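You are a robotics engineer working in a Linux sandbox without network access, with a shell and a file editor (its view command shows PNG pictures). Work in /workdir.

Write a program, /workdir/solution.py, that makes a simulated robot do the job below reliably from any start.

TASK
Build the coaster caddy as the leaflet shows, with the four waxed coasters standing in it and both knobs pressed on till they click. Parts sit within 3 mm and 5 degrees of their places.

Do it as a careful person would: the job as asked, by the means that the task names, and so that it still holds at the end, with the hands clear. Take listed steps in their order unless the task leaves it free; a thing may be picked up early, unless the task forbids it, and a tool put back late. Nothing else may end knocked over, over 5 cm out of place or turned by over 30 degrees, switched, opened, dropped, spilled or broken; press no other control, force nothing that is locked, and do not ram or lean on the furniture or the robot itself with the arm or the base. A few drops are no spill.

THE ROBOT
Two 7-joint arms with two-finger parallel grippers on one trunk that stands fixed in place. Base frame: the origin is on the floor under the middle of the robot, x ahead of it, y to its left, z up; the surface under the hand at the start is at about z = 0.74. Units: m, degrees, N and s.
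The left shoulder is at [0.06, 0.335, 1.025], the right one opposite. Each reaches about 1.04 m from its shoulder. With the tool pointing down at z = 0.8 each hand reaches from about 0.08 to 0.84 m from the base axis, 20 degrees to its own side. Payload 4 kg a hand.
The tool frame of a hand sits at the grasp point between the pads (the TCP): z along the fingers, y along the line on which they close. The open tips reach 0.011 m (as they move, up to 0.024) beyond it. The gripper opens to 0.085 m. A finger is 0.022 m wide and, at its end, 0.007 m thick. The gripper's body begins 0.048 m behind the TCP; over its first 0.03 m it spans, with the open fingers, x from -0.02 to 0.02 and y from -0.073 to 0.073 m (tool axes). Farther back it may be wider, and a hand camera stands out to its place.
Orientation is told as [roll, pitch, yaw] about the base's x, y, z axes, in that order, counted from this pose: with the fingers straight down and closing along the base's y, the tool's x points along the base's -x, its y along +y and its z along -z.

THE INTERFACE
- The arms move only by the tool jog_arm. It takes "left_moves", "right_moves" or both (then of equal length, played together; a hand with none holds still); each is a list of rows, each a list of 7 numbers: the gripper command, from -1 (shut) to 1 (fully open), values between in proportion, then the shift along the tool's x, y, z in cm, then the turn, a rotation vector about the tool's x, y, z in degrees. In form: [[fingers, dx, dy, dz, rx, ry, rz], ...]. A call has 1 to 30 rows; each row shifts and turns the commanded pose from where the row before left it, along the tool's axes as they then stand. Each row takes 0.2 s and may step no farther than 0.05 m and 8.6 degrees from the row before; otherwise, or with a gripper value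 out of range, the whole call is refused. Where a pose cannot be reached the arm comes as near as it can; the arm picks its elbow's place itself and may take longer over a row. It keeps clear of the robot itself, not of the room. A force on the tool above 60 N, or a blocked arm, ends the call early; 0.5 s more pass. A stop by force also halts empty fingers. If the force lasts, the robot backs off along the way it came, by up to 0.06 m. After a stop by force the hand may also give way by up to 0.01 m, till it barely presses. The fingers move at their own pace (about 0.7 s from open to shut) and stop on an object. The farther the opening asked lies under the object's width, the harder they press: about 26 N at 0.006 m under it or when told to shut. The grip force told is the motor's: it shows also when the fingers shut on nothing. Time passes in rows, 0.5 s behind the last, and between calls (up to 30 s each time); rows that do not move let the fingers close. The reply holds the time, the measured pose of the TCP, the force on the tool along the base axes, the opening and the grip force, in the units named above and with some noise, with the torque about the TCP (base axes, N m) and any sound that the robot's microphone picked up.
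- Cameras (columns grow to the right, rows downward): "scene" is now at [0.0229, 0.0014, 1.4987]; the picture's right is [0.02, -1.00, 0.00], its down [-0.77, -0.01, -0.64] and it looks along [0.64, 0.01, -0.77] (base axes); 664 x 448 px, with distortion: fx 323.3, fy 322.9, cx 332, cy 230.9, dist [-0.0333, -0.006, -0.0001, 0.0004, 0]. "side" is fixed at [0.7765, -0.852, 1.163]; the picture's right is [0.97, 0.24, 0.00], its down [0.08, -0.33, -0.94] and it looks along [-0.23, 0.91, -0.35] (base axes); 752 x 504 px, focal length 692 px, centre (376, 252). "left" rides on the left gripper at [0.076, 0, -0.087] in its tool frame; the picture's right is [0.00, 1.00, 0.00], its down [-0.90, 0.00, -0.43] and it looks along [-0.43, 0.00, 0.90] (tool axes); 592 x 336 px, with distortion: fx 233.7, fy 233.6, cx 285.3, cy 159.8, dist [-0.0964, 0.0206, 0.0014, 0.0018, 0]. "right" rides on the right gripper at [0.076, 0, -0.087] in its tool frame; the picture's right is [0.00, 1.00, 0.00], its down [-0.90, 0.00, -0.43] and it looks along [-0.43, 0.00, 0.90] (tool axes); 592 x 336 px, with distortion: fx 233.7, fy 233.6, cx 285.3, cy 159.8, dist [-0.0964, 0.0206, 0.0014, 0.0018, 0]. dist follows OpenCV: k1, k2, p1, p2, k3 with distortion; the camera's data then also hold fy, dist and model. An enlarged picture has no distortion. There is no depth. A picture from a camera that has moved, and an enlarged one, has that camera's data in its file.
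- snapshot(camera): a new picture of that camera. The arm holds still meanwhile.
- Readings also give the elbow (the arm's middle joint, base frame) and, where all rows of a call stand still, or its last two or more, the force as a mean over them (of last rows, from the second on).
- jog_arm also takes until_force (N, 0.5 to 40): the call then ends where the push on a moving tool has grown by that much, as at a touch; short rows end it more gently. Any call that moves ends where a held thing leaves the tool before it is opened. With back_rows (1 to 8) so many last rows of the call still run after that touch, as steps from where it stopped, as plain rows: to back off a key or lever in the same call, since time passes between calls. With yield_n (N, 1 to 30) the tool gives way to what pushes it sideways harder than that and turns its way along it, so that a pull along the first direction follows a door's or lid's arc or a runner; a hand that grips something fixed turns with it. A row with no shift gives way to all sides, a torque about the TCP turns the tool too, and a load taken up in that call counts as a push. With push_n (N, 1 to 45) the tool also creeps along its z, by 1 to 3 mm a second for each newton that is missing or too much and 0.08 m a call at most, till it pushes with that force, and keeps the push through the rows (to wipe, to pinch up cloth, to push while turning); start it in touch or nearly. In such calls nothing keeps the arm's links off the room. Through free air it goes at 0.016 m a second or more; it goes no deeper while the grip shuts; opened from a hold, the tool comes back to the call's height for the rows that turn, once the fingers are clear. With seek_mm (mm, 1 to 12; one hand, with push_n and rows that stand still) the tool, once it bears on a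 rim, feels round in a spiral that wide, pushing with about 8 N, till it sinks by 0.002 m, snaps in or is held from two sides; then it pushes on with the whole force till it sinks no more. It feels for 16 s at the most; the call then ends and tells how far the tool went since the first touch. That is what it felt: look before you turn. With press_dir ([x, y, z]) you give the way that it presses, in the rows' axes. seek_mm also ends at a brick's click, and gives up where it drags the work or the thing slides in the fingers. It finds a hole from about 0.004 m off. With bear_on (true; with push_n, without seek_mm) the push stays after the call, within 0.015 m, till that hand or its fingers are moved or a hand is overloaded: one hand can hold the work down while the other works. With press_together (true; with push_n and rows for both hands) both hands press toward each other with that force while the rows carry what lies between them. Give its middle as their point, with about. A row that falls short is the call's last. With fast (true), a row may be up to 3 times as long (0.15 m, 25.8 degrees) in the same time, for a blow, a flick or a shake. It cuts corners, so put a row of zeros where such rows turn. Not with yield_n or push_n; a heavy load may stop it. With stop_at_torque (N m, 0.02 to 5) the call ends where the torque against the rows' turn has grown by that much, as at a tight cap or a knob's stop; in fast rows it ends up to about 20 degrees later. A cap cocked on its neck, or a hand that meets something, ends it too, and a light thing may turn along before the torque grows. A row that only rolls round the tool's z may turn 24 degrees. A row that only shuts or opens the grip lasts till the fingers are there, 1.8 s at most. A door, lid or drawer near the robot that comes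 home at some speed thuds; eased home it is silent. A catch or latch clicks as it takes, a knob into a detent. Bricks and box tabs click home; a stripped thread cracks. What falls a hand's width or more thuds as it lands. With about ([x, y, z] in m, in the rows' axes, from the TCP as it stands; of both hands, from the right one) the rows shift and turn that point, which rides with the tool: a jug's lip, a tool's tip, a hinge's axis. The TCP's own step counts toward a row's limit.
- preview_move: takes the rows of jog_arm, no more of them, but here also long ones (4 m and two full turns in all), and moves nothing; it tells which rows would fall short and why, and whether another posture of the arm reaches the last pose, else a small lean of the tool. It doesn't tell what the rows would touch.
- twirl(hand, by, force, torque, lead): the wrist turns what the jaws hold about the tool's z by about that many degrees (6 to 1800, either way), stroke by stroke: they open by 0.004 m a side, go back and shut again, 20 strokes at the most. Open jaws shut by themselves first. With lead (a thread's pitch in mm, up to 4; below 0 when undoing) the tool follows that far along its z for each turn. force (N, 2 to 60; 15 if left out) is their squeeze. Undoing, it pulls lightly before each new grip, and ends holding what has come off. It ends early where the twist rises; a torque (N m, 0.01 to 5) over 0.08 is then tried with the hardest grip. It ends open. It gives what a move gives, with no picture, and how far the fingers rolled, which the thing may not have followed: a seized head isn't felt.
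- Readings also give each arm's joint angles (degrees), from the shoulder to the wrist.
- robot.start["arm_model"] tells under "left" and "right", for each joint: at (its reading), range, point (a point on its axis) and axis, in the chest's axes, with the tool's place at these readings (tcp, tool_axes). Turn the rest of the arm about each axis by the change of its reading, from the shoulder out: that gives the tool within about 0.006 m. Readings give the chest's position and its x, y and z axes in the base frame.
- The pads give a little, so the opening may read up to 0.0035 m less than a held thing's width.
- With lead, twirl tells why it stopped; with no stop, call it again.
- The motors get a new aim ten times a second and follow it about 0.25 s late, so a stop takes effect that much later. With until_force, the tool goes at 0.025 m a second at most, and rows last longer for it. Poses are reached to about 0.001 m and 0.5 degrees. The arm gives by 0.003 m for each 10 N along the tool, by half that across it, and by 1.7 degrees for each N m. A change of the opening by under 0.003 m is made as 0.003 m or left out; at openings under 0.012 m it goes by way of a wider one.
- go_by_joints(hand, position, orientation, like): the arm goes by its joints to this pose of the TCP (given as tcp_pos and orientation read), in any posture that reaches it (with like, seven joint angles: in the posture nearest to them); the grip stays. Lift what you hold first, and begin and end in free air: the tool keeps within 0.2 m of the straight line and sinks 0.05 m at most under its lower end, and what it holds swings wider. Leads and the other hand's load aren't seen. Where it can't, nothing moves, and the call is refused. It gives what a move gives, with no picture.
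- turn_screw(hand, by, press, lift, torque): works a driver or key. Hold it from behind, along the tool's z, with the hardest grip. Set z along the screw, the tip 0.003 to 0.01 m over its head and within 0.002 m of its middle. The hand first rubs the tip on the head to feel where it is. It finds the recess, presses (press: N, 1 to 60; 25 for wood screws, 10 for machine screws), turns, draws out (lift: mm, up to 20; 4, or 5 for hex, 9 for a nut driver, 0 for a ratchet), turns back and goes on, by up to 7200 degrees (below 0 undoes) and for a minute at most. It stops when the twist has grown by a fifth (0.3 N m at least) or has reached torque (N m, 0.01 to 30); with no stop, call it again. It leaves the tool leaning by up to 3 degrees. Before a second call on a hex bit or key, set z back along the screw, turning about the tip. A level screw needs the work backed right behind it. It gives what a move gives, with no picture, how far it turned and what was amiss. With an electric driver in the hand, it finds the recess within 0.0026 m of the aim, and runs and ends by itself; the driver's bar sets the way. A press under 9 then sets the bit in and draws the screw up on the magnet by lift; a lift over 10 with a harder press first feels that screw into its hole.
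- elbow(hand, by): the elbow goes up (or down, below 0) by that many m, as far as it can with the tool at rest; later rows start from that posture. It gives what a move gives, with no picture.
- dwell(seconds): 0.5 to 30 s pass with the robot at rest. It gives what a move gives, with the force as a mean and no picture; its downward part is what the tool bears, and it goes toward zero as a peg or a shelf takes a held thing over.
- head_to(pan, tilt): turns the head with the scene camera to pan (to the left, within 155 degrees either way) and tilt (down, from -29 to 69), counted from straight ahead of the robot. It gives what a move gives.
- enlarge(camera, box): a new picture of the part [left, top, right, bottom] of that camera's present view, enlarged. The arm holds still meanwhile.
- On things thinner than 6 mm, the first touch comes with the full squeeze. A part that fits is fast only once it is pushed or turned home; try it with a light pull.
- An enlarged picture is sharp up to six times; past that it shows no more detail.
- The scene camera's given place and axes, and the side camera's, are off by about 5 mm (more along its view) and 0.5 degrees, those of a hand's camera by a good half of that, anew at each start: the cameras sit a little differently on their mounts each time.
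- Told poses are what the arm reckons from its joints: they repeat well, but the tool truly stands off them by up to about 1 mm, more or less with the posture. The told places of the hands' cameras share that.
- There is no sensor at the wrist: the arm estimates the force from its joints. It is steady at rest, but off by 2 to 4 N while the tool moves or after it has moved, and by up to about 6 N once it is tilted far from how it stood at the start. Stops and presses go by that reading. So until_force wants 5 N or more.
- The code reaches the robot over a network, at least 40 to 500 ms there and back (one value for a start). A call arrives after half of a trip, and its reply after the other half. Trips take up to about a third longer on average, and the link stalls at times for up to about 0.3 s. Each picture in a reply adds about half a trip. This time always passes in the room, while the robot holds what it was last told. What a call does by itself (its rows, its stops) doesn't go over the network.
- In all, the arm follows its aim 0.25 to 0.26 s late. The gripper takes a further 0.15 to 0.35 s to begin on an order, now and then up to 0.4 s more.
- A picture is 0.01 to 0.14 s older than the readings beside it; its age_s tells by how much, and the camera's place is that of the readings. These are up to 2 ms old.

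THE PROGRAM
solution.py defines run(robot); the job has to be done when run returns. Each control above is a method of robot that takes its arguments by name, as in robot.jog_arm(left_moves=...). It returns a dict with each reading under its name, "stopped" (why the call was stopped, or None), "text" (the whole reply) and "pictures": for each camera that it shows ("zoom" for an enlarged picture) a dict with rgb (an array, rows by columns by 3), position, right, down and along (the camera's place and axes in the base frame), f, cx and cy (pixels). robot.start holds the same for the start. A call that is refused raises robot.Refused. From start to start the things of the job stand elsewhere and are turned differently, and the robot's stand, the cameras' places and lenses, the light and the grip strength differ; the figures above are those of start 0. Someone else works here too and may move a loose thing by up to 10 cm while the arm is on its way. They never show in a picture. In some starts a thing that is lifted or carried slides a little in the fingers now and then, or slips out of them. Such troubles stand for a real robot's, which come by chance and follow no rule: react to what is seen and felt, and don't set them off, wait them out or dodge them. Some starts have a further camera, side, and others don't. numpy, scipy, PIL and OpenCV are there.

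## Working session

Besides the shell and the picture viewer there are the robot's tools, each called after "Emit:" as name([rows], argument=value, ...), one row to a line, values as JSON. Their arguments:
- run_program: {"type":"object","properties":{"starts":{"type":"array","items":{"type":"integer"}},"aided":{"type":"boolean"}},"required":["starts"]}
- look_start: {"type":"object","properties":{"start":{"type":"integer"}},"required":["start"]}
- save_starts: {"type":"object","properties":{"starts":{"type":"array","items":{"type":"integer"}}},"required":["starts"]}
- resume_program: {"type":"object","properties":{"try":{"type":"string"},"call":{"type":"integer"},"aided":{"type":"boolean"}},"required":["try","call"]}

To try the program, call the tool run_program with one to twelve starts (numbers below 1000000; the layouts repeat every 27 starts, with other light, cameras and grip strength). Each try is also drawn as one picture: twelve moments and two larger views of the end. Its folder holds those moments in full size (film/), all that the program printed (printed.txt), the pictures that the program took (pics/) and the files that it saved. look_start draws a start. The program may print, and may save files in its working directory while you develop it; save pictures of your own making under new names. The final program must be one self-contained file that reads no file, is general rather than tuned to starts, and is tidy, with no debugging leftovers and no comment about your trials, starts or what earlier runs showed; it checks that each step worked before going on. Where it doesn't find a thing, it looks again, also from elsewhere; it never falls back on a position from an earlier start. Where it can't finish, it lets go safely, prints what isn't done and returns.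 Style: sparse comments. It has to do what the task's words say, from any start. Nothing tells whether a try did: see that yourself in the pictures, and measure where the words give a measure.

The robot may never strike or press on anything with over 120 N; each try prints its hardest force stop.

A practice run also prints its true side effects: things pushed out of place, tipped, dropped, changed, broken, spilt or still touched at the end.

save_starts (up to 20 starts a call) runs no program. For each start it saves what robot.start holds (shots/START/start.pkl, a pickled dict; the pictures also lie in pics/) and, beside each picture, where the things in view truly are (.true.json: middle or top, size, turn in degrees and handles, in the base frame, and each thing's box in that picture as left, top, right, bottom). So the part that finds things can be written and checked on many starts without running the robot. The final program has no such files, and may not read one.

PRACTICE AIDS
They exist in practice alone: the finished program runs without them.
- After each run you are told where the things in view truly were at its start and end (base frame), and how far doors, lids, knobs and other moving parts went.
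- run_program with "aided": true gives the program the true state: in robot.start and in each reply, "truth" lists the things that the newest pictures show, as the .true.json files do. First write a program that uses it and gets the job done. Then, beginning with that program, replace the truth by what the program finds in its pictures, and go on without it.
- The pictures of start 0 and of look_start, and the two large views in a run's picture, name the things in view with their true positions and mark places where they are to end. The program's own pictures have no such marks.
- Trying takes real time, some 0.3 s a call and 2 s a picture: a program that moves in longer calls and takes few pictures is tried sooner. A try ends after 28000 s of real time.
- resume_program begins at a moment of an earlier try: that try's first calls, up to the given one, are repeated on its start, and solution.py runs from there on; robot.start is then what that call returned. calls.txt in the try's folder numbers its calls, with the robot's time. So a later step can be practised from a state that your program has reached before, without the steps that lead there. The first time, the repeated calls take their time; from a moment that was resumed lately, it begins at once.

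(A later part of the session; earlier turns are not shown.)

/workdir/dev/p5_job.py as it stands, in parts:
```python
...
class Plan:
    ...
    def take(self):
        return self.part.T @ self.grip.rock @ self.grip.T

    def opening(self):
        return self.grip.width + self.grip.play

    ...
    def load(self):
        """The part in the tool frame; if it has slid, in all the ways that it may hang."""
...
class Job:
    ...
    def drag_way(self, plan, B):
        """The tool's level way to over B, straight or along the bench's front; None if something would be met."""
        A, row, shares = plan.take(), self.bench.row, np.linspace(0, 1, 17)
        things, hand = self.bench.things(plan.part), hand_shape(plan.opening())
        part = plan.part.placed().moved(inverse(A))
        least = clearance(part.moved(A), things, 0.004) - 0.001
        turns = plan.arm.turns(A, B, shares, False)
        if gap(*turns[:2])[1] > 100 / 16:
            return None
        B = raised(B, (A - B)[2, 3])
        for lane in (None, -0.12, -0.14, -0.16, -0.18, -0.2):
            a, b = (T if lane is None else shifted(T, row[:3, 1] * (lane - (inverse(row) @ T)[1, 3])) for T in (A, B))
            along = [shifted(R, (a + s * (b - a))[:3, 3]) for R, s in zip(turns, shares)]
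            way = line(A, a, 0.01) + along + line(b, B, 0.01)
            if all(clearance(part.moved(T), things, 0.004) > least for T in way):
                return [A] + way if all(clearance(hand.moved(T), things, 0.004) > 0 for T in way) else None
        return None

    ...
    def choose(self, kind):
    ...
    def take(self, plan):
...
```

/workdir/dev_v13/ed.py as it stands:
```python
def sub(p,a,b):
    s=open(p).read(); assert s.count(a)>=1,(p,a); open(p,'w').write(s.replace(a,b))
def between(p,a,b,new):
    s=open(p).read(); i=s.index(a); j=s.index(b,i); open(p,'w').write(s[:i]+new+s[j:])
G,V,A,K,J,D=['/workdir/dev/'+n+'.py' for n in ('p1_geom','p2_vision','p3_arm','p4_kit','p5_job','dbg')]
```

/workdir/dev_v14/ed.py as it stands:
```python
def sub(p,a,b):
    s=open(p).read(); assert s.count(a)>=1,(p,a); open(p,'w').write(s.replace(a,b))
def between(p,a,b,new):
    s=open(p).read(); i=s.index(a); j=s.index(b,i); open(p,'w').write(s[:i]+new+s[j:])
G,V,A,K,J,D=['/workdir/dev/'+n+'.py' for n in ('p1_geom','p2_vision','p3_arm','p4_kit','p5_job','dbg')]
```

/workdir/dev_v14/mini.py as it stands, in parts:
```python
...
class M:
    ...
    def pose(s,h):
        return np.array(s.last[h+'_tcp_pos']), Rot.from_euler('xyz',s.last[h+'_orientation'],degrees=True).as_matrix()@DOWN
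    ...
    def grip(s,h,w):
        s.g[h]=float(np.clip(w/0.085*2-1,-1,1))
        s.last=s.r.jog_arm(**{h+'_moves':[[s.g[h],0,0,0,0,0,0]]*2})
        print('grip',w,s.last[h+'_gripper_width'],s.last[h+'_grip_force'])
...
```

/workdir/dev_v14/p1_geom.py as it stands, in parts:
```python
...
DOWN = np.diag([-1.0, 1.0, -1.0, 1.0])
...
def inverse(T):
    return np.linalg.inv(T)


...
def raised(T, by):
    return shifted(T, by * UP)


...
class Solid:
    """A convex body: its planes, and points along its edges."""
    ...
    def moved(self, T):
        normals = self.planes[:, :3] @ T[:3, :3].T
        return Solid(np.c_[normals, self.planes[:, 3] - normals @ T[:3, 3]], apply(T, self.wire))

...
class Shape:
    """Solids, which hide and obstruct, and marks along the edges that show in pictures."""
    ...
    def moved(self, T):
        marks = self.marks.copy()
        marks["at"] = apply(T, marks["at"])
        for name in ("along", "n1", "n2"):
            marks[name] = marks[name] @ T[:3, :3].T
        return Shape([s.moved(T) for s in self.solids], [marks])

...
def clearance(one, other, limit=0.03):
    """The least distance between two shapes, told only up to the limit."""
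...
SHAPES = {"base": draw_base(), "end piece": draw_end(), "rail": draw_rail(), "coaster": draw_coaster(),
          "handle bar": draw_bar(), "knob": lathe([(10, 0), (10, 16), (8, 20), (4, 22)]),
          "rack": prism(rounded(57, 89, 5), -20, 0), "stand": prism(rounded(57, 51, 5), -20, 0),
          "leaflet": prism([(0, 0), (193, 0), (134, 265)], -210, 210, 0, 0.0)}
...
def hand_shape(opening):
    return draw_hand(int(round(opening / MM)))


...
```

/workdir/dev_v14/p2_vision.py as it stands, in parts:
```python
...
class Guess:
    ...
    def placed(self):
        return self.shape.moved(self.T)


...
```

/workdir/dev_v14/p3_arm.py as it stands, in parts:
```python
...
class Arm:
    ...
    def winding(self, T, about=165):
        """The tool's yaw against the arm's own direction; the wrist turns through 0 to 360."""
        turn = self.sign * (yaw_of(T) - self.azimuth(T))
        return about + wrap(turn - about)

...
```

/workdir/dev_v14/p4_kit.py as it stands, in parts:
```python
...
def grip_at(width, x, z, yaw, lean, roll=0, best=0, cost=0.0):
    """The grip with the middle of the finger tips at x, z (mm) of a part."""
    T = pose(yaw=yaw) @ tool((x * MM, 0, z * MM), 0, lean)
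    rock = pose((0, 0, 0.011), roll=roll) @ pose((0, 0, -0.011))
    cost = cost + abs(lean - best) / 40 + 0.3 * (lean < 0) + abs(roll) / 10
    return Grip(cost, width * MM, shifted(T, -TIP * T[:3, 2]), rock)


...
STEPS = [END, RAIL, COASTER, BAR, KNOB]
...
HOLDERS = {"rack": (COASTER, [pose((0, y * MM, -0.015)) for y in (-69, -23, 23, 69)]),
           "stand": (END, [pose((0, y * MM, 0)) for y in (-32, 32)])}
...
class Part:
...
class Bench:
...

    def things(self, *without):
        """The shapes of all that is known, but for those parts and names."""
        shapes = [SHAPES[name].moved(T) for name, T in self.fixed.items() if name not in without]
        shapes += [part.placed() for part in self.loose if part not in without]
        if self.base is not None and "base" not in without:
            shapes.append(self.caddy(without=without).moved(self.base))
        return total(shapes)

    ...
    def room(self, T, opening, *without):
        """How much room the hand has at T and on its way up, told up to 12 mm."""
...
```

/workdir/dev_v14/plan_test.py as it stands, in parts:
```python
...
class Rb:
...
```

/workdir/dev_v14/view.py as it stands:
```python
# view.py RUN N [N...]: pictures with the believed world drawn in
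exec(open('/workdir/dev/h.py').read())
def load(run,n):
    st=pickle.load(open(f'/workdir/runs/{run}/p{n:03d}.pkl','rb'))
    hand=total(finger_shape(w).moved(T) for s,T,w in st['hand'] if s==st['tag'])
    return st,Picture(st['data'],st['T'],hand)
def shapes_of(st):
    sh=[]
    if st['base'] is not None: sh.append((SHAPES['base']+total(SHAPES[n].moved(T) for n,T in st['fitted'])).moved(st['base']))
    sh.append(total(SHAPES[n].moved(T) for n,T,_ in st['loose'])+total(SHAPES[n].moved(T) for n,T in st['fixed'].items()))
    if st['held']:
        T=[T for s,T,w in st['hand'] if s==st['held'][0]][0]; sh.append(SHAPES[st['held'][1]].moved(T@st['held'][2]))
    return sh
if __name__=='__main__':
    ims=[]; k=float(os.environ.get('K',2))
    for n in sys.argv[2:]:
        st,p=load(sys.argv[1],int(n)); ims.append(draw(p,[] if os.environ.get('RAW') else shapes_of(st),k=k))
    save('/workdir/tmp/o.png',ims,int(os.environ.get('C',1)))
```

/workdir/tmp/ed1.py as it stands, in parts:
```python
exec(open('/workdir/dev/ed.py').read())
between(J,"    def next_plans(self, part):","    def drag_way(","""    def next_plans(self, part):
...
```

```bash
cd /workdir && ls runs/074_start240/p*.pkl | tr '\n' ' ' | sed 's#runs/074_start240/##g' | cut -c1-900; echo; ls runs/074_start244/p*.pkl | tr '\n' ' ' | sed 's#runs/074_start244/##g' | cut -c1-900; echo; sed -n 1,148p dev/p4_kit.py
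```

```text
p005.pkl p011.pkl p016.pkl p021.pkl p028.pkl p034.pkl p039.pkl p043.pkl p050.pkl p056.pkl p061.pkl p067.pkl p093.pkl p098.pkl p105.pkl p131.pkl p136.pkl p141.pkl p150.pkl p156.pkl p161.pkl p166.pkl p179.pkl p184.pkl p189.pkl p198.pkl p204.pkl p209.pkl p214.pkl p223.pkl p229.pkl p234.pkl p241.pkl p247.pkl p253.pkl p259.pkl p268.pkl p274.pkl p280.pkl p287.pkl p293.pkl p299.pkl p305.pkl p312.pkl p318.pkl p324.pkl p330.pkl p337.pkl p343.pkl p349.pkl p355.pkl p361.pkl p367.pkl p373.pkl p379.pkl p386.pkl p392.pkl p399.pkl p405.pkl p411.pkl p417.pkl p423.pkl p429.pkl p436.pkl p442.pkl p449.pkl p455.pkl p462.pkl p469.pkl p476.pkl p482.pkl p489.pkl p495.pkl p501.pkl p507.pkl p514.pkl p520.pkl p527.pkl p533.pkl p540.pkl p547.pkl p554.pkl p560.pkl p566.pkl 

p005.pkl p011.pkl p016.pkl p021.pkl p028.pkl p034.pkl p039.pkl p043.pkl p050.pkl p056.pkl p061.pkl p068.pkl p094.pkl p099.pkl p106.pkl p132.pkl p137.pkl p142.pkl p155.pkl p160.pkl p165.pkl p176.pkl p182.pkl p187.pkl p195.pkl p201.pkl p207.pkl p213.pkl p219.pkl p224.pkl p228.pkl p237.pkl p243.pkl p248.pkl p259.pkl p266.pkl p272.pkl p278.pkl p284.pkl p290.pkl p296.pkl p302.pkl p308.pkl p314.pkl p320.pkl p327.pkl p337.pkl p343.pkl p349.pkl p356.pkl p362.pkl p368.pkl p374.pkl p380.pkl p386.pkl p392.pkl p398.pkl p404.pkl p410.pkl p416.pkl p422.pkl p429.pkl p435.pkl p441.pkl p447.pkl p453.pkl p459.pkl p465.pkl p471.pkl p478.pkl p484.pkl p490.pkl p496.pkl p503.pkl p509.pkl p515.pkl p521.pkl p527.pkl p533.pkl p540.pkl p546.pkl p552.pkl p558.pkl p564.pkl p570.pkl p576.pkl p582.pkl 



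# ---------------------------------------------------------------- the steps of the leaflet

@dataclass(eq=False)
class Grip:
    cost: float
    width: float
    T: np.ndarray  # the tool in the frame of the held part
    rock: np.ndarray = field(default_factory=pose)  # how the part tips as the fingers close
    down: np.ndarray = field(default_factory=pose)  # how the part is turned when it is set down
    play: float = 0.016  # the fingers come this much wider
    room: float = 0.0005  # the least that the hand needs


class Drag(Grip):
    """Finger tips set on a part's top, to slide it over the bench."""


class Pivot(Grip):
    """Shut fingers against the near side of a flat part, to turn it up against a holder's side."""
    BITE = 0.004

    def __init__(self, part, wall, along, turned, cost):
        _, thick, length = np.ptp(part.kind.shape.points(), axis=0)
        x, y, _ = apply(inverse(wall), part.middle())
        self.out = wall[:3, 1]
        self.stood = wall @ pose((x, thick / 2, 0), 180 * (part.T[2, 1] > 0))
        angles = np.linspace(90, RANDOM.uniform(2.5, 4.5), 28)  # it falls upright by itself, but tips if pushed too far
        tips = [apply(wall @ leaning(thick, angle), (along, thick / 2, length - self.BITE)) for angle in angles]
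        self.way = [touching(wall @ turned, tip, -unit(self.out + UP)) for tip in tips]
        start = shifted(self.way[0], (y - length / 2 + self.BITE + 0.01) * self.out)
        super().__init__(cost, 0.0, inverse(part.T) @ start, play=0.0)


def leaning(thick, angle):
    """How a part that stands against a wall moves as it leans out, with its foot in the corner."""
    return pose((0, thick * sine(90 - angle), 0), roll=-angle) @ pose((0, -thick, 0))


@dataclass(eq=False)
class Kind:
    name: str
    wood: str
    seats: list  # on the base
    hover: float  # this far over its seat it is still free
    gates: dict  # heights over the seat (mm) where it may catch, with its play there in x and y (mm)
    grips: list
    spare_grips: list = field(default_factory=list)  # to move it when it has fallen over or lies in a tight place
    turns: tuple = (0, 180)
    tilts: tuple = (0,)
    way_in: tuple = ((0, 0, 0),)  # at a height (mm): its shift (mm) and its slope toward the leading end
    rest: float = 0.0  # it is let go this far over its seat; heights count from there
    slide: float = 6.0  # it still goes in after sliding this far in the fingers (mm)
    sink: float = 0.008  # it may hang this much lower once it has slid
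    pivots: tuple = ()  # if it has fallen flat: how far inside a holder's corner it may be stood up (mm)

    @property
    def shape(self):
        return SHAPES[self.name]


def grip_at(width, x, z, yaw, lean, roll=0, best=0, cost=0.0):
    """The grip with the middle of the finger tips at x, z (mm) of a part."""
    T = pose(yaw=yaw) @ tool((x * MM, 0, z * MM), 0, lean)
    rock = pose((0, 0, 0.011), roll=roll) @ pose((0, 0, -0.011))
    cost = cost + abs(lean - best) / 40 + 0.3 * (lean < 0) + abs(roll) / 10
    return Grip(cost, width * MM, shifted(T, -TIP * T[:3, 2]), rock)


def sine(angle):
    return np.sin(np.radians(angle))


def low_grips(width, floor, yaws, shifts=(0,), rolls=(0,), leans=(0, 12, 24, 36, -12, -24, -36)):
    return [grip_at(width, x + 3 * sine(lean), floor + 8 * abs(sine(lean)) + 12 * abs(sine(roll)),
                    yaw, lean, roll, cost=abs(x) / 60)
            for yaw, x, roll, lean in product(yaws, shifts, rolls, leans)]


def side_grips(width, places, cost=0.0):
    return [grip_at(width, side * x, z, yaw, side * lean, best=side * 45, cost=cost)
            for (x, z, lean), side, yaw in product(places, (1, -1), (90, 270))]


def lying(grips, *ways):
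    """The same grips from above on a part that lies in these ways."""
    return [replace(grip, T=inverse(way) @ grip.T, down=way) for way in ways for grip in grips]


def toppling(width, height, *ways):
    """Grips on a part that stands in one of these wrong ways, to let it fall on its side."""
    grips = lying(low_grips(width, height - 8, (0, 180), leans=(0, 12, -12)), *ways)
    return [replace(grip, down=pose(roll=roll) @ grip.down) for grip in grips for roll in (35, -35)]


END = Kind("end piece", "pale", [pose((x * MM, 0, 0), 90) for x in (-66, 66)], 0.030, {13.5: (0.9, 0.7)},
           [grip_at(12, 20 * sine(lean), 99, yaw, lean) for yaw in (0, 180) for lean in (0, 12, 22, 32, -12, -22, -32)]
           + side_grips(30, [(-4.5, 115, 30), (-2.8, 117, 45), (-0.5, 122, 60)], 2.0),
           side_grips(30, [(2, 124, 75), (4.5, 124, 88)], 2.0)
           + [grip for width, z in ((30, 124), (9, 145), (50, -12.5))
              for grip in lying(low_grips(width, 2, (0, 180)),
                                *(pose((-z * MM, 0, 0.006), s * 90, roll=s * 90) for s in (1, -1)))],
           sink=0.025)
# A rail is laid in the slots a little to one end, then pushed along till its notches drop.
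RAIL = Kind("rail", "walnut", [pose((0, y * MM, 0.016)) for y in (-55, 55)], 0.030, {12.5: (9, 0.6)},
            low_grips(10, 5, (0, 180), (0, -25, 25), (0, -9, 9, -18, 18)),
            lying(low_grips(22, 2, (0, 180), (0, -40, 40), (0, -9, 9)),
                  *(pose((0, s * 0.011, 0.005), roll=s * 90) for s in (1, -1)))
            + toppling(10, 22, pose((0, 0, 0.022), roll=180)),
            way_in=((0, 4, 0),), rest=0.008, pivots=(-25, -5))
# A coaster's gripped corner goes in first and leans on the groove's end, so that the far corner clears.
COASTER = Kind("coaster", "pale", [pose((x * MM, 0, -0.014), 90) for x in (-39, -13, 13, 39)], 0.070,
               {55: (2.0, 9), 17: (1.8, 0.45), 11.5: (1.5, 0.6)},
               [grip_at(15, x, 80, yaw, lean, best=20) for yaw in (0, 180)
                for x, lean in ((-33, 30), (-35, 20), (-36, 10), (0, 0), (33, -30), (35, -20))],
               lying([grip_at(15, x, 81, yaw, lean, cost=0.3) for yaw in (0, 180) for x, lean in
                      ((0, 0), (-25, 0), (25, 0), (-35, 20), (35, -20), (-34, 45), (34, -45))],
                     *(pose((0, 0, 0.0475), pitch=a) @ pose((0, 0, -0.0475)) for a in (0, 90, 180, 270))),
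               way_in=((4, 1, 0), (9.5, 1.6, 3), (12.6, 1.6, 3.5), (14.6, -1.6, 3.5), (24, -1.6, 3.5), (48, 0.2, 3.5)),
               tilts=(0, -2, 2), slide=2.0, pivots=(10, 30, 50, 70))
# For a coaster that sticks in the caddy. Its neighbours tip aside a little.
TIGHT_GRIPS = [replace(grip, play=0.005, room=-0.004, cost=grip.cost + 1) for grip in COASTER.grips]
BAR = Kind("handle bar", "walnut", [pose((0, 0, 0.132))], 0.040, {22: (1.0, 1.0)},
           low_grips(26, 2.5, (0, 180), (0, -25, 25)),
           toppling(12, 26, *(pose((0, s * 0.006, 0.013), roll=s * 90) for s in (1, -1))))
KNOB = Kind("knob", "walnut", [pose((x * MM, 0, 0.144)) for x in (-66, 66)], 0.034, {10: (0.8, 0.8)},
            low_grips(20, 4, range(0, 360, 30)),
            side_grips(20, [(0, 9.5, 45), (2, 11, 60)])
            + low_grips(20, 7, range(0, 360, 10), (-5, 5), leans=(0, 6, -6)),
            turns=tuple(range(0, 360, 30)), slide=3.5)
STEPS = [END, RAIL, COASTER, BAR, KNOB]
BOARD = pose((0, 0, TABLE + 0.02))  # how the base and the holders lie
LOW_THINGS = slab(rectangle(-100, 1400, -900, 900), 700, TABLE / MM + 12)
# Along the row, from the stand: the hoses, valves, cylinders and sign of another job, and the wall behind the bench.
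KEEP_OFF = total(slab(rectangle(*zone[:4]), 0, zone[4]) for zone in (
    (165, 500, -220, 0, 16), (152, 500, 50, 200, 100), (172, 500, 65, 200, 180), (190, 500, 160, 200, 420),
    (-600, 500, 320, 360, 600)))
HOLDERS = {"rack": (COASTER, [pose((0, y * MM, -0.015)) for y in (-69, -23, 23, 69)]),
           "stand": (END, [pose((0, y * MM, 0)) for y in (-32, 32)])}


@dataclass(eq=False)
class Part:
    kind: Kind
    T: np.ndarray
    rough: bool = True
    stray: bool = False  # no longer as it was laid out
```

```bash
cd /workdir && K=1.0 C=2 python3 dev/view.py 074_start240 268 274 280 287 && cp tmp/o.png tmp/o1.png && K=1.0 C=2 python3 dev/view.py 074_start244 259 266 296 302 308 314 && cp tmp/o.png tmp/o2.png; grep -n "SHAPES = " -B3 -A50 dev/p1_geom.py dev/p2_vision.py dev/p3_arm.py| cut -d- -f3- | head -90
```

```text
    return prism(rounded(82, 13, 8), 0, 12) + total(holes)


dev/p1_geom.py:311:SHAPES = {"base": draw_base(), "end piece": draw_end(), "rail": draw_rail(), "coaster": draw_coaster(),
          "handle bar": draw_bar(), "knob": lathe([(10, 0), (10, 16), (8, 20), (4, 22)]),
          "rack": prism(rounded(57, 89, 5), -20, 0), "stand": prism(rounded(57, 51, 5), -20, 0),
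          "leaflet": prism([(0, 0), (193, 0), (134, 265)], -210, 210, 0, 0.0)}


def finger_length(opening):
    """How far the tips reach beyond the TCP."""
    return np.sqrt(0.057 ** 2 - (opening / 2 - 0.0063) ** 2) - 0.033


@lru_cache(maxsize=None)
def draw_hand(opening):
    """The gripper, its camera and the wrist in the tool frame, at an opening in whole mm."""
    y, z = opening / 2, finger_length(opening * MM) / MM - 24
    pivot = np.array([57 + opening * 0.12, -66 - opening * 0.2])
    outlines = [(11, rectangle(y, y + 6.5, z - 13.5, z + 24)),
                (7.5, [(y, z - 20), (y + 13, z - 20), (y + 13, z + 12), (y + 11, z + 17.5), (y, z + 17.5)]),
                (13.5, [(y + 1, z - 17), (y + 15, z - 16), (y + 31, z - 22), (y + 28, z - 33), (y + 1, z - 30)]),
                (19.5, [(y + 1, z - 24), (y + 13, z - 24), (19, -84), (7, -84)]),
                (17, [(y + 20, z - 30), (y + 31, z - 24), pivot + (7, 0), pivot + (0, -7), (35, -82), (33, -60)])]
    parts = [slab(np.array(o, float) * [side, 1], -half, half, 0) for side in (1, -1) for half, o in outlines]
    camera = [(65, -93), (87, -83), (98, -106), (77, -116)]
    parts += [slab(mirrored([(19, -49), (42, -80), (38, -102)]), -17, 17, 0),
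              slab(circle(39, sides=8), -160, -100), slab(circle(48, sides=8), -330, -160),
              slab(rectangle(-55, -30, -14, 14), -121, -83), slab(rectangle(20, 82, -46, 46), -185, -150),
              slab(camera, -14, 14, 1), slab([(38, -120), (75, -103), (77, -112), (38, -129)], -6, 6, 1)]
    return total(parts)


def hand_shape(opening):
    return draw_hand(int(round(opening / MM)))


def finger_shape(opening):
    return Shape(hand_shape(opening).solids[:10])


def draw_pads():
    """The edges of the fully open pads that the hand's camera sees best."""
    outline = [(-11, -26.5), (11, -26.5), (11, 8.5), (8.5, 11), (-8.5, 11), (-11, 8.5)]
    pads = total(prism(outline, lo, lo + 5.2, 1, 0.0) for lo in (43.8, -49))
    rubber = total(prism(outline, lo, lo + 1.3, 1, 0.0) for lo in (42.5, -43.8))
    x, y, z = rubber.marks["at"].T / MM
    grey, dark = pads.marks["at"][:, 0] > 10.9 * MM, (abs(y) < 42.6) & (z > -14) & (x < 8.5)
    return Shape(pads.solids + rubber.solids, [pads.marks[grey], rubber.marks[dark]])
```

View /workdir/tmp/o1.png

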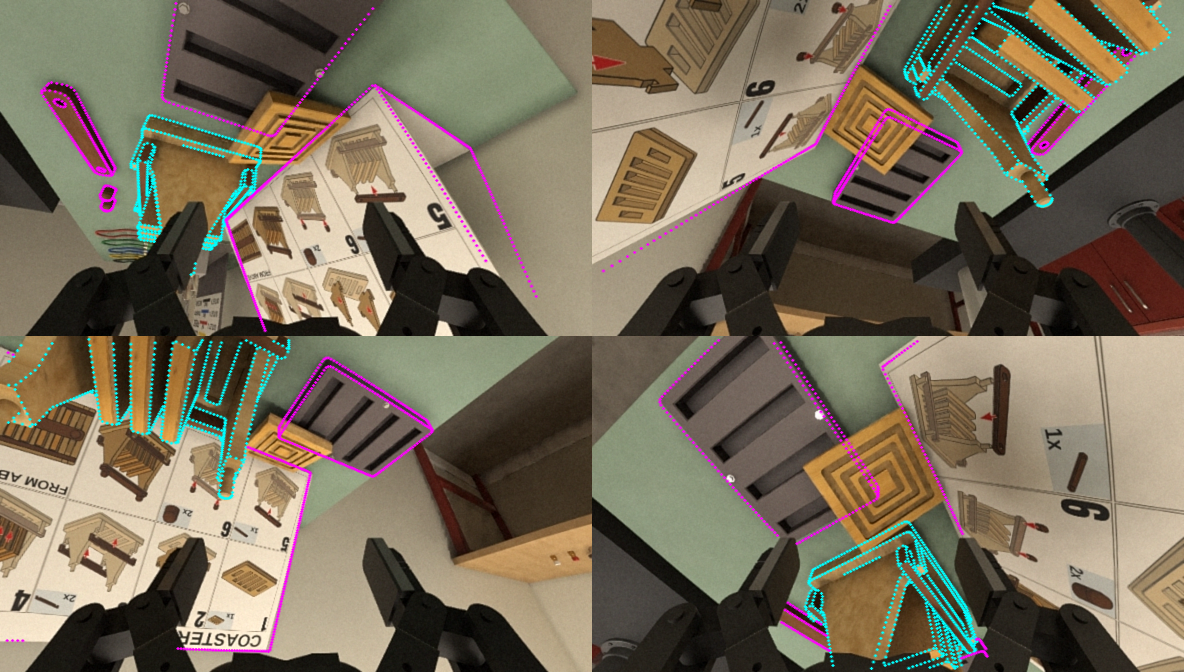

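View /workdir/tmp/o2.png

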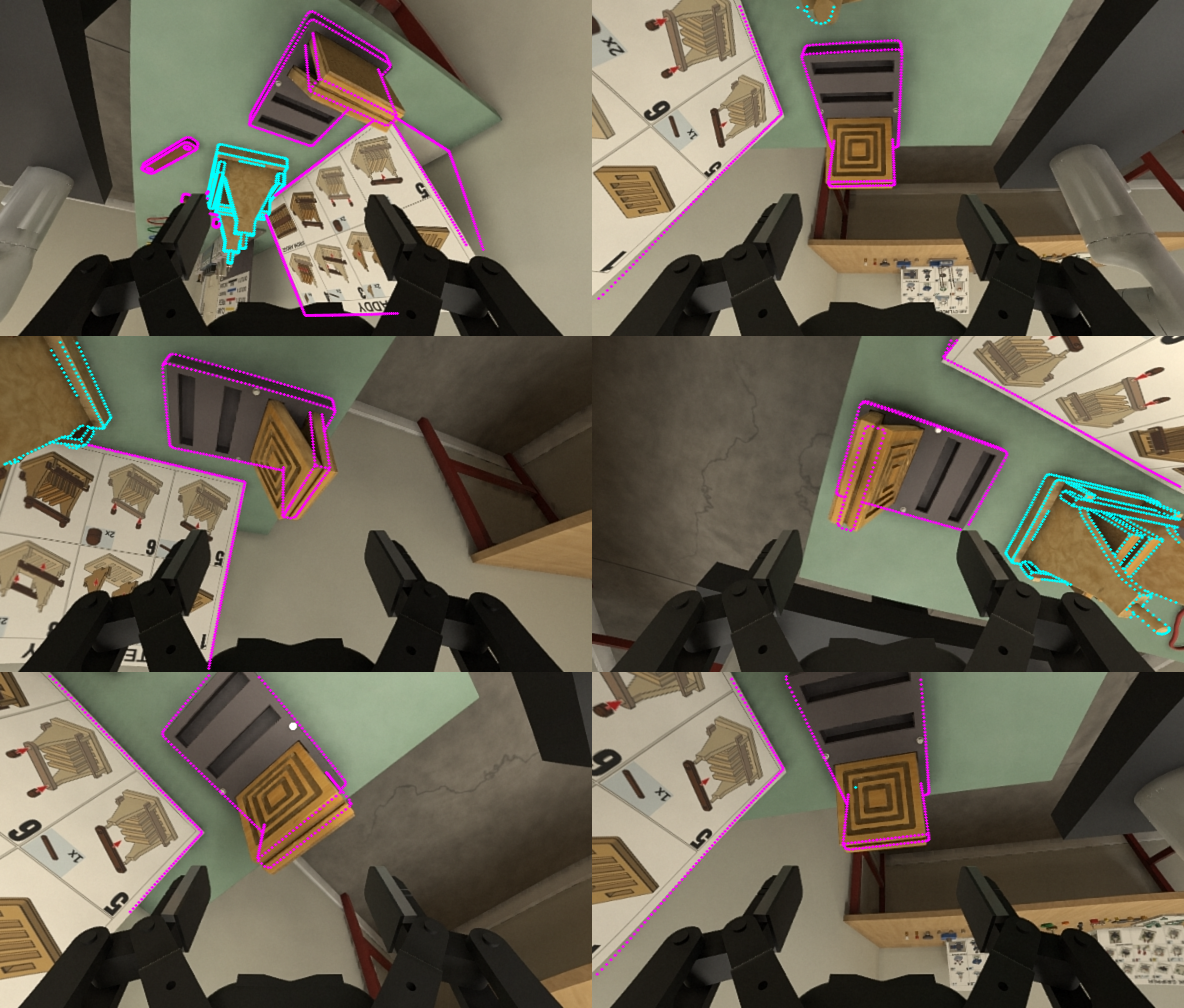

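```bash
cd /workdir && cat dev/plan_test.py; sed -n 260,345p dev/p4_kit.py; grep -n "def carry_way" -A32 dev/p5_job.py; grep -n "^def clearance" -A16 dev/p1_geom.py
```

```text
exec(open('/workdir/dev/h.py').read())
LOG=lambda *a: None
class Rb:
    Refused=KeyError
    def preview_move(s,**k): return {'text':''}
def world(n):
    tr=truth_of(n); r=Rb(); r.start=pickle.load(open(f'/workdir/shots/{n}/start.pkl','rb'))
    job=Job(r); b=job.bench
    g=lambda nm:[t for t in tr if t['name']==nm]
    base=g('caddy base'); co=g('waxed coaster'); en=g('caddy end piece')
    if not base or len(co)<4 or len(en)<2: return None
    c=np.mean([t['centre'] for t in co],0); e=np.mean([t['centre'] for t in en],0)
    yaw=np.degrees(np.arctan2(*(e-c)[1::-1]))
    b.base=pose((*base[0]['centre'][:2],.76),base[0]['yaw'])
    for name,p in (('rack',c),('stand',e)):
        b.fixed[name]=pose((*p[:2],.76),yaw+90); k,sl=HOLDERS[name]; b.loose+=[Part(k,b.fixed[name]@S,False) for S in sl]
    row=pose((*e[:2],TABLE),yaw)
    b.row=row; b.rough=set()
    lf=g('coaster caddy leaflet')
    u=apply(inverse(row),lf[0]['centre']) if lf else (-.225,.2)
    b.fixed['leaflet']=row@pose((u[0],u[1]-0.0965,0))
    b.keep_off = KEEP_OFF.moved(row)
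    for nm,k in (('caddy rail',RAIL),('caddy handle bar',BAR),('caddy knob',KNOB)):
        b.loose+=[Part(k,pose((*t['centre'][:2],TABLE),0 if k is KNOB else t['yaw'])) for t in g(nm)]
    for a in job.arms: a.T=a.aim=a.rest; a.joints=[0]*6+[180-a.winding(a.rest)]
    return job
if __name__=='__main__':
  for n in map(int,sys.argv[1:]):
    job=world(n)
    if not job: print(n,'no truth'); continue
    b=job.bench; out=[]; t=time.time()
    for kind in STEPS:
        while b.free_seats(kind):
            if not any(p.kind is kind for p in b.loose): out.append(kind.name[0]+'?'); break
            try: plan=job.choose(kind)
            except Trouble as e: out.append('**'+kind.name+'**'); b.fitted+=[Part(kind,S) for S in b.free_seats(kind)]; b.loose=[p for p in b.loose if p.kind is not kind]; break
            if plan.seat is None: out.append('**'+type(plan.grip).__name__+' '+kind.name+'**'); b.loose.remove(plan.part); b.loose.append(Part(kind,next(job.free_spots(plan,job.next_plans))[0],False,True)); continue
            take=plan.take(); ar=b.things(plan.part)+b.keep_off; put=job.goal(plan)
            way,roomy,toll=job.carry_way(plan,take,raised(put,kind.hover)); G=inverse(plan.grip.T)
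            body=hand_shape(plan.grip.width)+kind.shape.moved(G); cl=min(clearance(body.moved(T),ar,0.02) for T in paced(way[5:],0.005)[::2]) if os.environ.get('CL') else 0
            hi=max((T@G)[2,3] for T in way)-TABLE
            rk=gap(plan.grip.rock,np.eye(4))[1]
            out.append('%s%s%.1f[%d%s %d/%d h%d n%d/%d c%d]'%(kind.name[0].upper(),plan.arm.side[0],plan.cost,round(-np.degrees(np.arcsin(plan.grip.T[2,0]))),'r%d'%round(rk) if rk>1 else '',b.room(take,plan.grip.width+.016,plan.part)*1000,b.room(put,plan.grip.width+.004,plan.part)*1000,hi*1000,roomy,len(way),cl*1000))
            b.loose.remove(plan.part); plan.part.T=plan.seat; b.fitted.append(plan.part)
    print(n,' '.join(out),'%.0fs'%(time.time()-t),flush=True)
            free = (ground.height(points) < TABLE).all(1) & (self.off_bench(points).max(1) < 0.03)
            places += [shifted(turned, spot) for spot in spots[free]]
        return places

    def walls(self):
        """The holders' sides: frames with x along their foot and y outward, each with half its length."""
        for name, quarter in product(HOLDERS, range(4)):
            half, out = np.roll(SHAPES[name].points().max(0)[:2], quarter)
            yield self.fixed[name] @ pose(yaw=90 * quarter) @ pose((0, out, -0.02)), half - 0.005

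    def wall_places(self, kind, down):
        """The poses of a part that lies as given, next to a holder and ready to be stood up against it."""
        length = np.ptp(kind.shape.points()[:, 2])
        places = [wall @ pose((side * (half - inside * MM), length / 2 + 0.005, 0), yaw) @ down
                  for (wall, half), inside, side, yaw in product(self.walls(), kind.pivots, (1, -1), range(0, 360, 90))]
        return [P for P in places if any(self.walls_at(kind, P))]

    def walls_at(self, kind, T):
        """The walls against which a part that lies at T can be stood up, each with the place to push at."""
        thick = np.ptp(kind.shape.points()[:, 1])
        for wall, half in self.walls():
            points = apply(inverse(wall) @ T, kind.shape.points())
            (left, off, _), (right, _, top) = np.maximum(points.min(0), -half), np.minimum(points.max(0), half)
            if (kind.pivots and -0.004 < off < 0.016 and right - left > 0.04 and top < thick + 0.004
                    and settled(kind, wall @ inverse(wall @ leaning(thick, 90)) @ T)[2, 2] > 0.98):
                yield wall, (left + right) / 2

    def relief(self, *without):
        exact = [name for name in ("base", "rack", "stand") if name not in self.rough]
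        racked = [part for part in self.loose if part.kind.wood == "pale" and not part.rough]
        others = [item for item in (*self.fixed, "base", *self.loose) if item not in exact + racked]
        return Relief(pose((*self.base[:2, 3], 0), heading(self.base)), self.off_bench,
                      (self.things(*others, *without), 0.007),
                      (self.things(*exact, *racked, *without) + self.keep_off + LOW_THINGS, 0.02))

    def room(self, T, opening, *without):
        """How much room the hand has at T and on its way up, told up to 12 mm."""
        hands = [hand_shape(opening).moved(drawn_back(T, z)) for z in (0, 0.015, 0.035, 0.06, 0.1, 0.15)]
        if hands[0].points()[:, 2].min() < TABLE:
            return -1.0
        things = self.things(*without)
        return min(min(clearance(hand, things, 0.012), 0.008 + 0.3 * clearance(hand, self.keep_off, 0.014))
                   for hand in hands)

    # -------- from the head's picture

    def lay_out(self, picture):
        """Finds the base, the holders with their parts, and the leaflet."""
        self.base, self.fixed, self.loose = None, {}, []
        if not self.find_base(picture):
            return False
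        for name, (kind, slots) in HOLDERS.items():
            body = total(kind.shape.moved(S) for S in slots)
            found = detect(picture, SHAPES[name] + body, kind.wood, BOARD, self.things(), self.places(), body)
            if not found:
                return False
            self.fixed[name] = found.T
            self.loose += [Part(kind, found.T @ S) for S in slots]
        along = self.fixed["stand"][:3, 3] - self.fixed["rack"][:3, 3]
        for part in self.loose:
            if part.T[:3, 1] @ along > 0:  # the cork faces away from the stand
                part.T = part.T @ pose(yaw=180)
        self.row = row = pose((*self.fixed["stand"][:2, 3], TABLE), np.degrees(np.arctan2(along[1], along[0])))
        self.fixed["leaflet"] = search(picture, SHAPES["leaflet"], row @ pose((-0.225, 0.103, 0)), 0.09, 6,
                                       self.things(), 0.004)[1]
        self.keep_off = KEEP_OFF.moved(row)
        return True

    def detect_base(self, picture, screens):
        found = detect(picture, self.caddy(), "pale", BOARD, screens, self.places(), SHAPES["base"],
                       360 if self.fitted else 180)
        if found and self.base is not None and not self.fitted and gap(found.T, self.base)[1] > 90:
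            found.T = found.T @ pose(yaw=180)
        return found

    def find_base(self, picture):
        found = self.detect_base(picture, self.things("base"))
        if found:
            self.base = found.T
        return bool(found)

    def find_loose(self, picture, rough, kinds=(BAR, RAIL, KNOB)):
        for kind in kinds:
            for _ in range(self.missing(kind)):
                found = detect(picture, kind.shape, kind.wood, pose((0, 0, TABLE)), self.things(), self.places(),
                               turn=6 if kind is KNOB else 180)
326:    def carry_way(self, plan, A, B):
327-        hand, relief = hand_shape(plan.grip.width), self.bench.relief(plan.part)
328-        return plan.arm.lowest_way(A, B, hand, plan.load(), relief, from_here=plan.G is not None)
329-
330-    def seat_plan(self, parts):
331-        routed = []
332-        for plan in sorted((plan for part in parts for plan in self.plans(part)), key=lambda plan: plan.cost)[:12]:
333-            if len(routed) >= 3 and plan.cost + 0.3 > min(other.cost for other, _ in routed):
334-                break
335-            hover = raised(self.goal(plan), plan.part.kind.hover + plan.part.kind.rest)
336-            on, _, toll = self.carry_way(plan, plan.take(), hover)
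337-            plan.cost += 2 * max(map(plan.arm.strain, on)) ** 2 + toll / 3
338-            routed.append((plan, on))
339-        for plan, on in sorted(routed, key=lambda pair: pair[0].cost):
340-            if self.can_travel(plan.arm, drawn_back(plan.take(), 0.06), [plan.take()] + on + [self.goal(plan)]):
341-                return plan
342-        return None
343-
344-    def as_if(self, part, T, planner):
345-        """What a planner would give if the part lay at T."""
346-        before, part.T = part.T, settled(part.kind, T)
347-        found = planner(part)
348-        part.T = before
349-        return found
350-
351-    def upright_takes(self, part):
352-        return self.roomy(self.takes(part, part.upright_grips()))
353-
354-    def pivots(self, part):
355-        """The ways to stand this part up where it lies."""
356-        grips = [Pivot(part, wall, along, pose(roll=-away) @ pose(pitch=aside) @ tool((0, 0, 0), yaw),
357-                       cost=abs(aside) / 50 + 0.3 * (yaw % 180 == 0))
358-                 for wall, along in self.bench.walls_at(part.kind, part.T)
262:def clearance(one, other, limit=0.03):
263-    """The least distance between two shapes, told only up to the limit."""
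264-    if not one.solids or not other.solids:
265-        return limit
266-    centres = [np.array([s.centre for s in shape.solids]) for shape in (one, other)]
267-    radii = [np.array([s.radius for s in shape.solids]) for shape in (one, other)]
268-    bound = norm(centres[0][:, None] - centres[1]) - radii[0][:, None] - radii[1]
269-    for i, j in zip(*np.nonzero(bound < limit)):
270-        a, b = one.solids[i], other.solids[j]
271-        if b.distance(a.centre[None])[0] - a.radius < limit:
272-            limit = min(limit, a.distance(b.wire).min(), b.distance(a.wire).min())
273-    return limit
274-
275-
276-# ---------------------------------------------------------------- the kit
277-# Each part has x along its length, y through its gripped width and z up.
278-
```

```bash
cd /workdir && python3 - <<'E'
exec(open('/workdir/dev/ed.py').read())
sub(K,'''                     *(pose((0, 0, 0.0475), pitch=a) @ pose((0, 0, -0.0475)) for a in (0, 90, 180, 270))),
''','''                     *(pose((0, 0, 0.0475), pitch=a) @ pose((0, 0, -0.0475)) for a in (0, 90, 180, 270)))
               + [replace(grip_at(15, -side * 37, z, yaw, side * lean, cost=1), play=0.006)  # if it leans on something
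                  for z, lean, side, yaw in product((60, 45, 30), (45, 60, 75), (1, -1), (0, 180))],
''')
sub(K,'''    def things(self, *without):''','''    def bearers(self, part):
        """The holders that a part has come to rest on."""
        shape, holders = part.kind.shape, {name: SHAPES[name].moved(self.fixed[name]) for name in HOLDERS}
        return [name for name, holder in holders.items()
                if clearance(part.placed(), holder) < 0.003 < clearance(shape.moved(raised(part.T, 0.008)), holder)]

    def things(self, *without):''')
sub(J,'''        things, hand = self.bench.things(plan.part), hand_shape(plan.opening())
        part = plan.part.placed().moved(inverse(A))
        least = clearance(part.moved(A), things, 0.004) - 0.001
''','''        things, walls = self.bench.things(plan.part), self.bench.things(plan.part, *self.bench.bearers(plan.part))
        part, hand = plan.part.placed().moved(inverse(A)), hand_shape(plan.opening())
        least = clearance(part.moved(A), walls, 0.004) - 0.001
''')
sub(J,'''            if all(clearance(part.moved(T), things, 0.004) > least for T in way):''','''            if all(clearance(part.moved(T), walls, 0.004) > least for T in way):''')
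E
cat dev/h.py | head -20
cat > dev/stuck_test.py <<'E'
exec(open('/workdir/dev/plan_test.py').read().split("if __name__")[0])
KINDS={k.name:k for k in STEPS}
def restored(run,call):
    st=pickle.load(open('/workdir/runs/%s/s%03d.pkl'%(run,call),'rb'))
    r=Rb(); r.start=pickle.load(open('/workdir/shots/0/start.pkl','rb')); job=Job(r); b=job.bench
    b.base,b.fixed,b.rough,b.keep_off=st["base"],st["fixed"],st["rough"],Shape([Solid(*q) for q in st["keep_off"]])
    b.row=st["row"]; b.loose=[Part(KINDS[n],*q) for n,*q in st["loose"]]; b.fitted=[Part(KINDS[n],T,clicked=True) for n,T in st["fitted"]]
    for a in job.arms: a.T=a.aim=a.rest; a.joints=[0]*6+[180-a.winding(a.rest)]
    return job
P_=lambda T:"(%.1f %.1f %.1f | %s)"%(*(T[:3,3]*1000),np.round(Rotation.from_matrix(T[:3,:3]).as_euler("xyz",degrees=True),1))
def show(job,kind):
    t=time.time()
    try: p=job.choose(kind)
    except Trouble as e: print('**',e,'%.0fs'%(time.time()-t),flush=True); return None
    print(type(p.grip).__name__,p.arm.side,'cost %.1f'%p.cost,'grip',P_(p.grip.T@DOWN),'w',p.grip.width,'room %.1f'%(1000*job.bench.room(p.take(),p.opening(),p.part)),'seat' if p.seat is not None else 'put '+(P_(p.put) if p.put is not None else ''),'%.0fs'%(time.time()-t),flush=True)
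    return p
if __name__=='__main__':
    job=restored(sys.argv[1],int(sys.argv[2])); show(job,KINDS[sys.argv[3]])
E
./mk.sh; python3 dev/stuck_test.py 074_start240 287 coaster & python3 dev/stuck_test.py 074_start244 308 coaster; wait
```

```text
exec(open('/workdir/dev/lib.py').read().replace('os.path.abspath(__file__)','"/workdir/dev/x"'))
2487 solution.py
Drag left cost -0.6 grip (0.0 -23.7 47.5 | [90. 75. -0.]) w 0.07 room 11.2 put (542.7 203.9 771.2 | [-180.     0.  -164.5]) 2s
** the coaster can't be reached 2s
```

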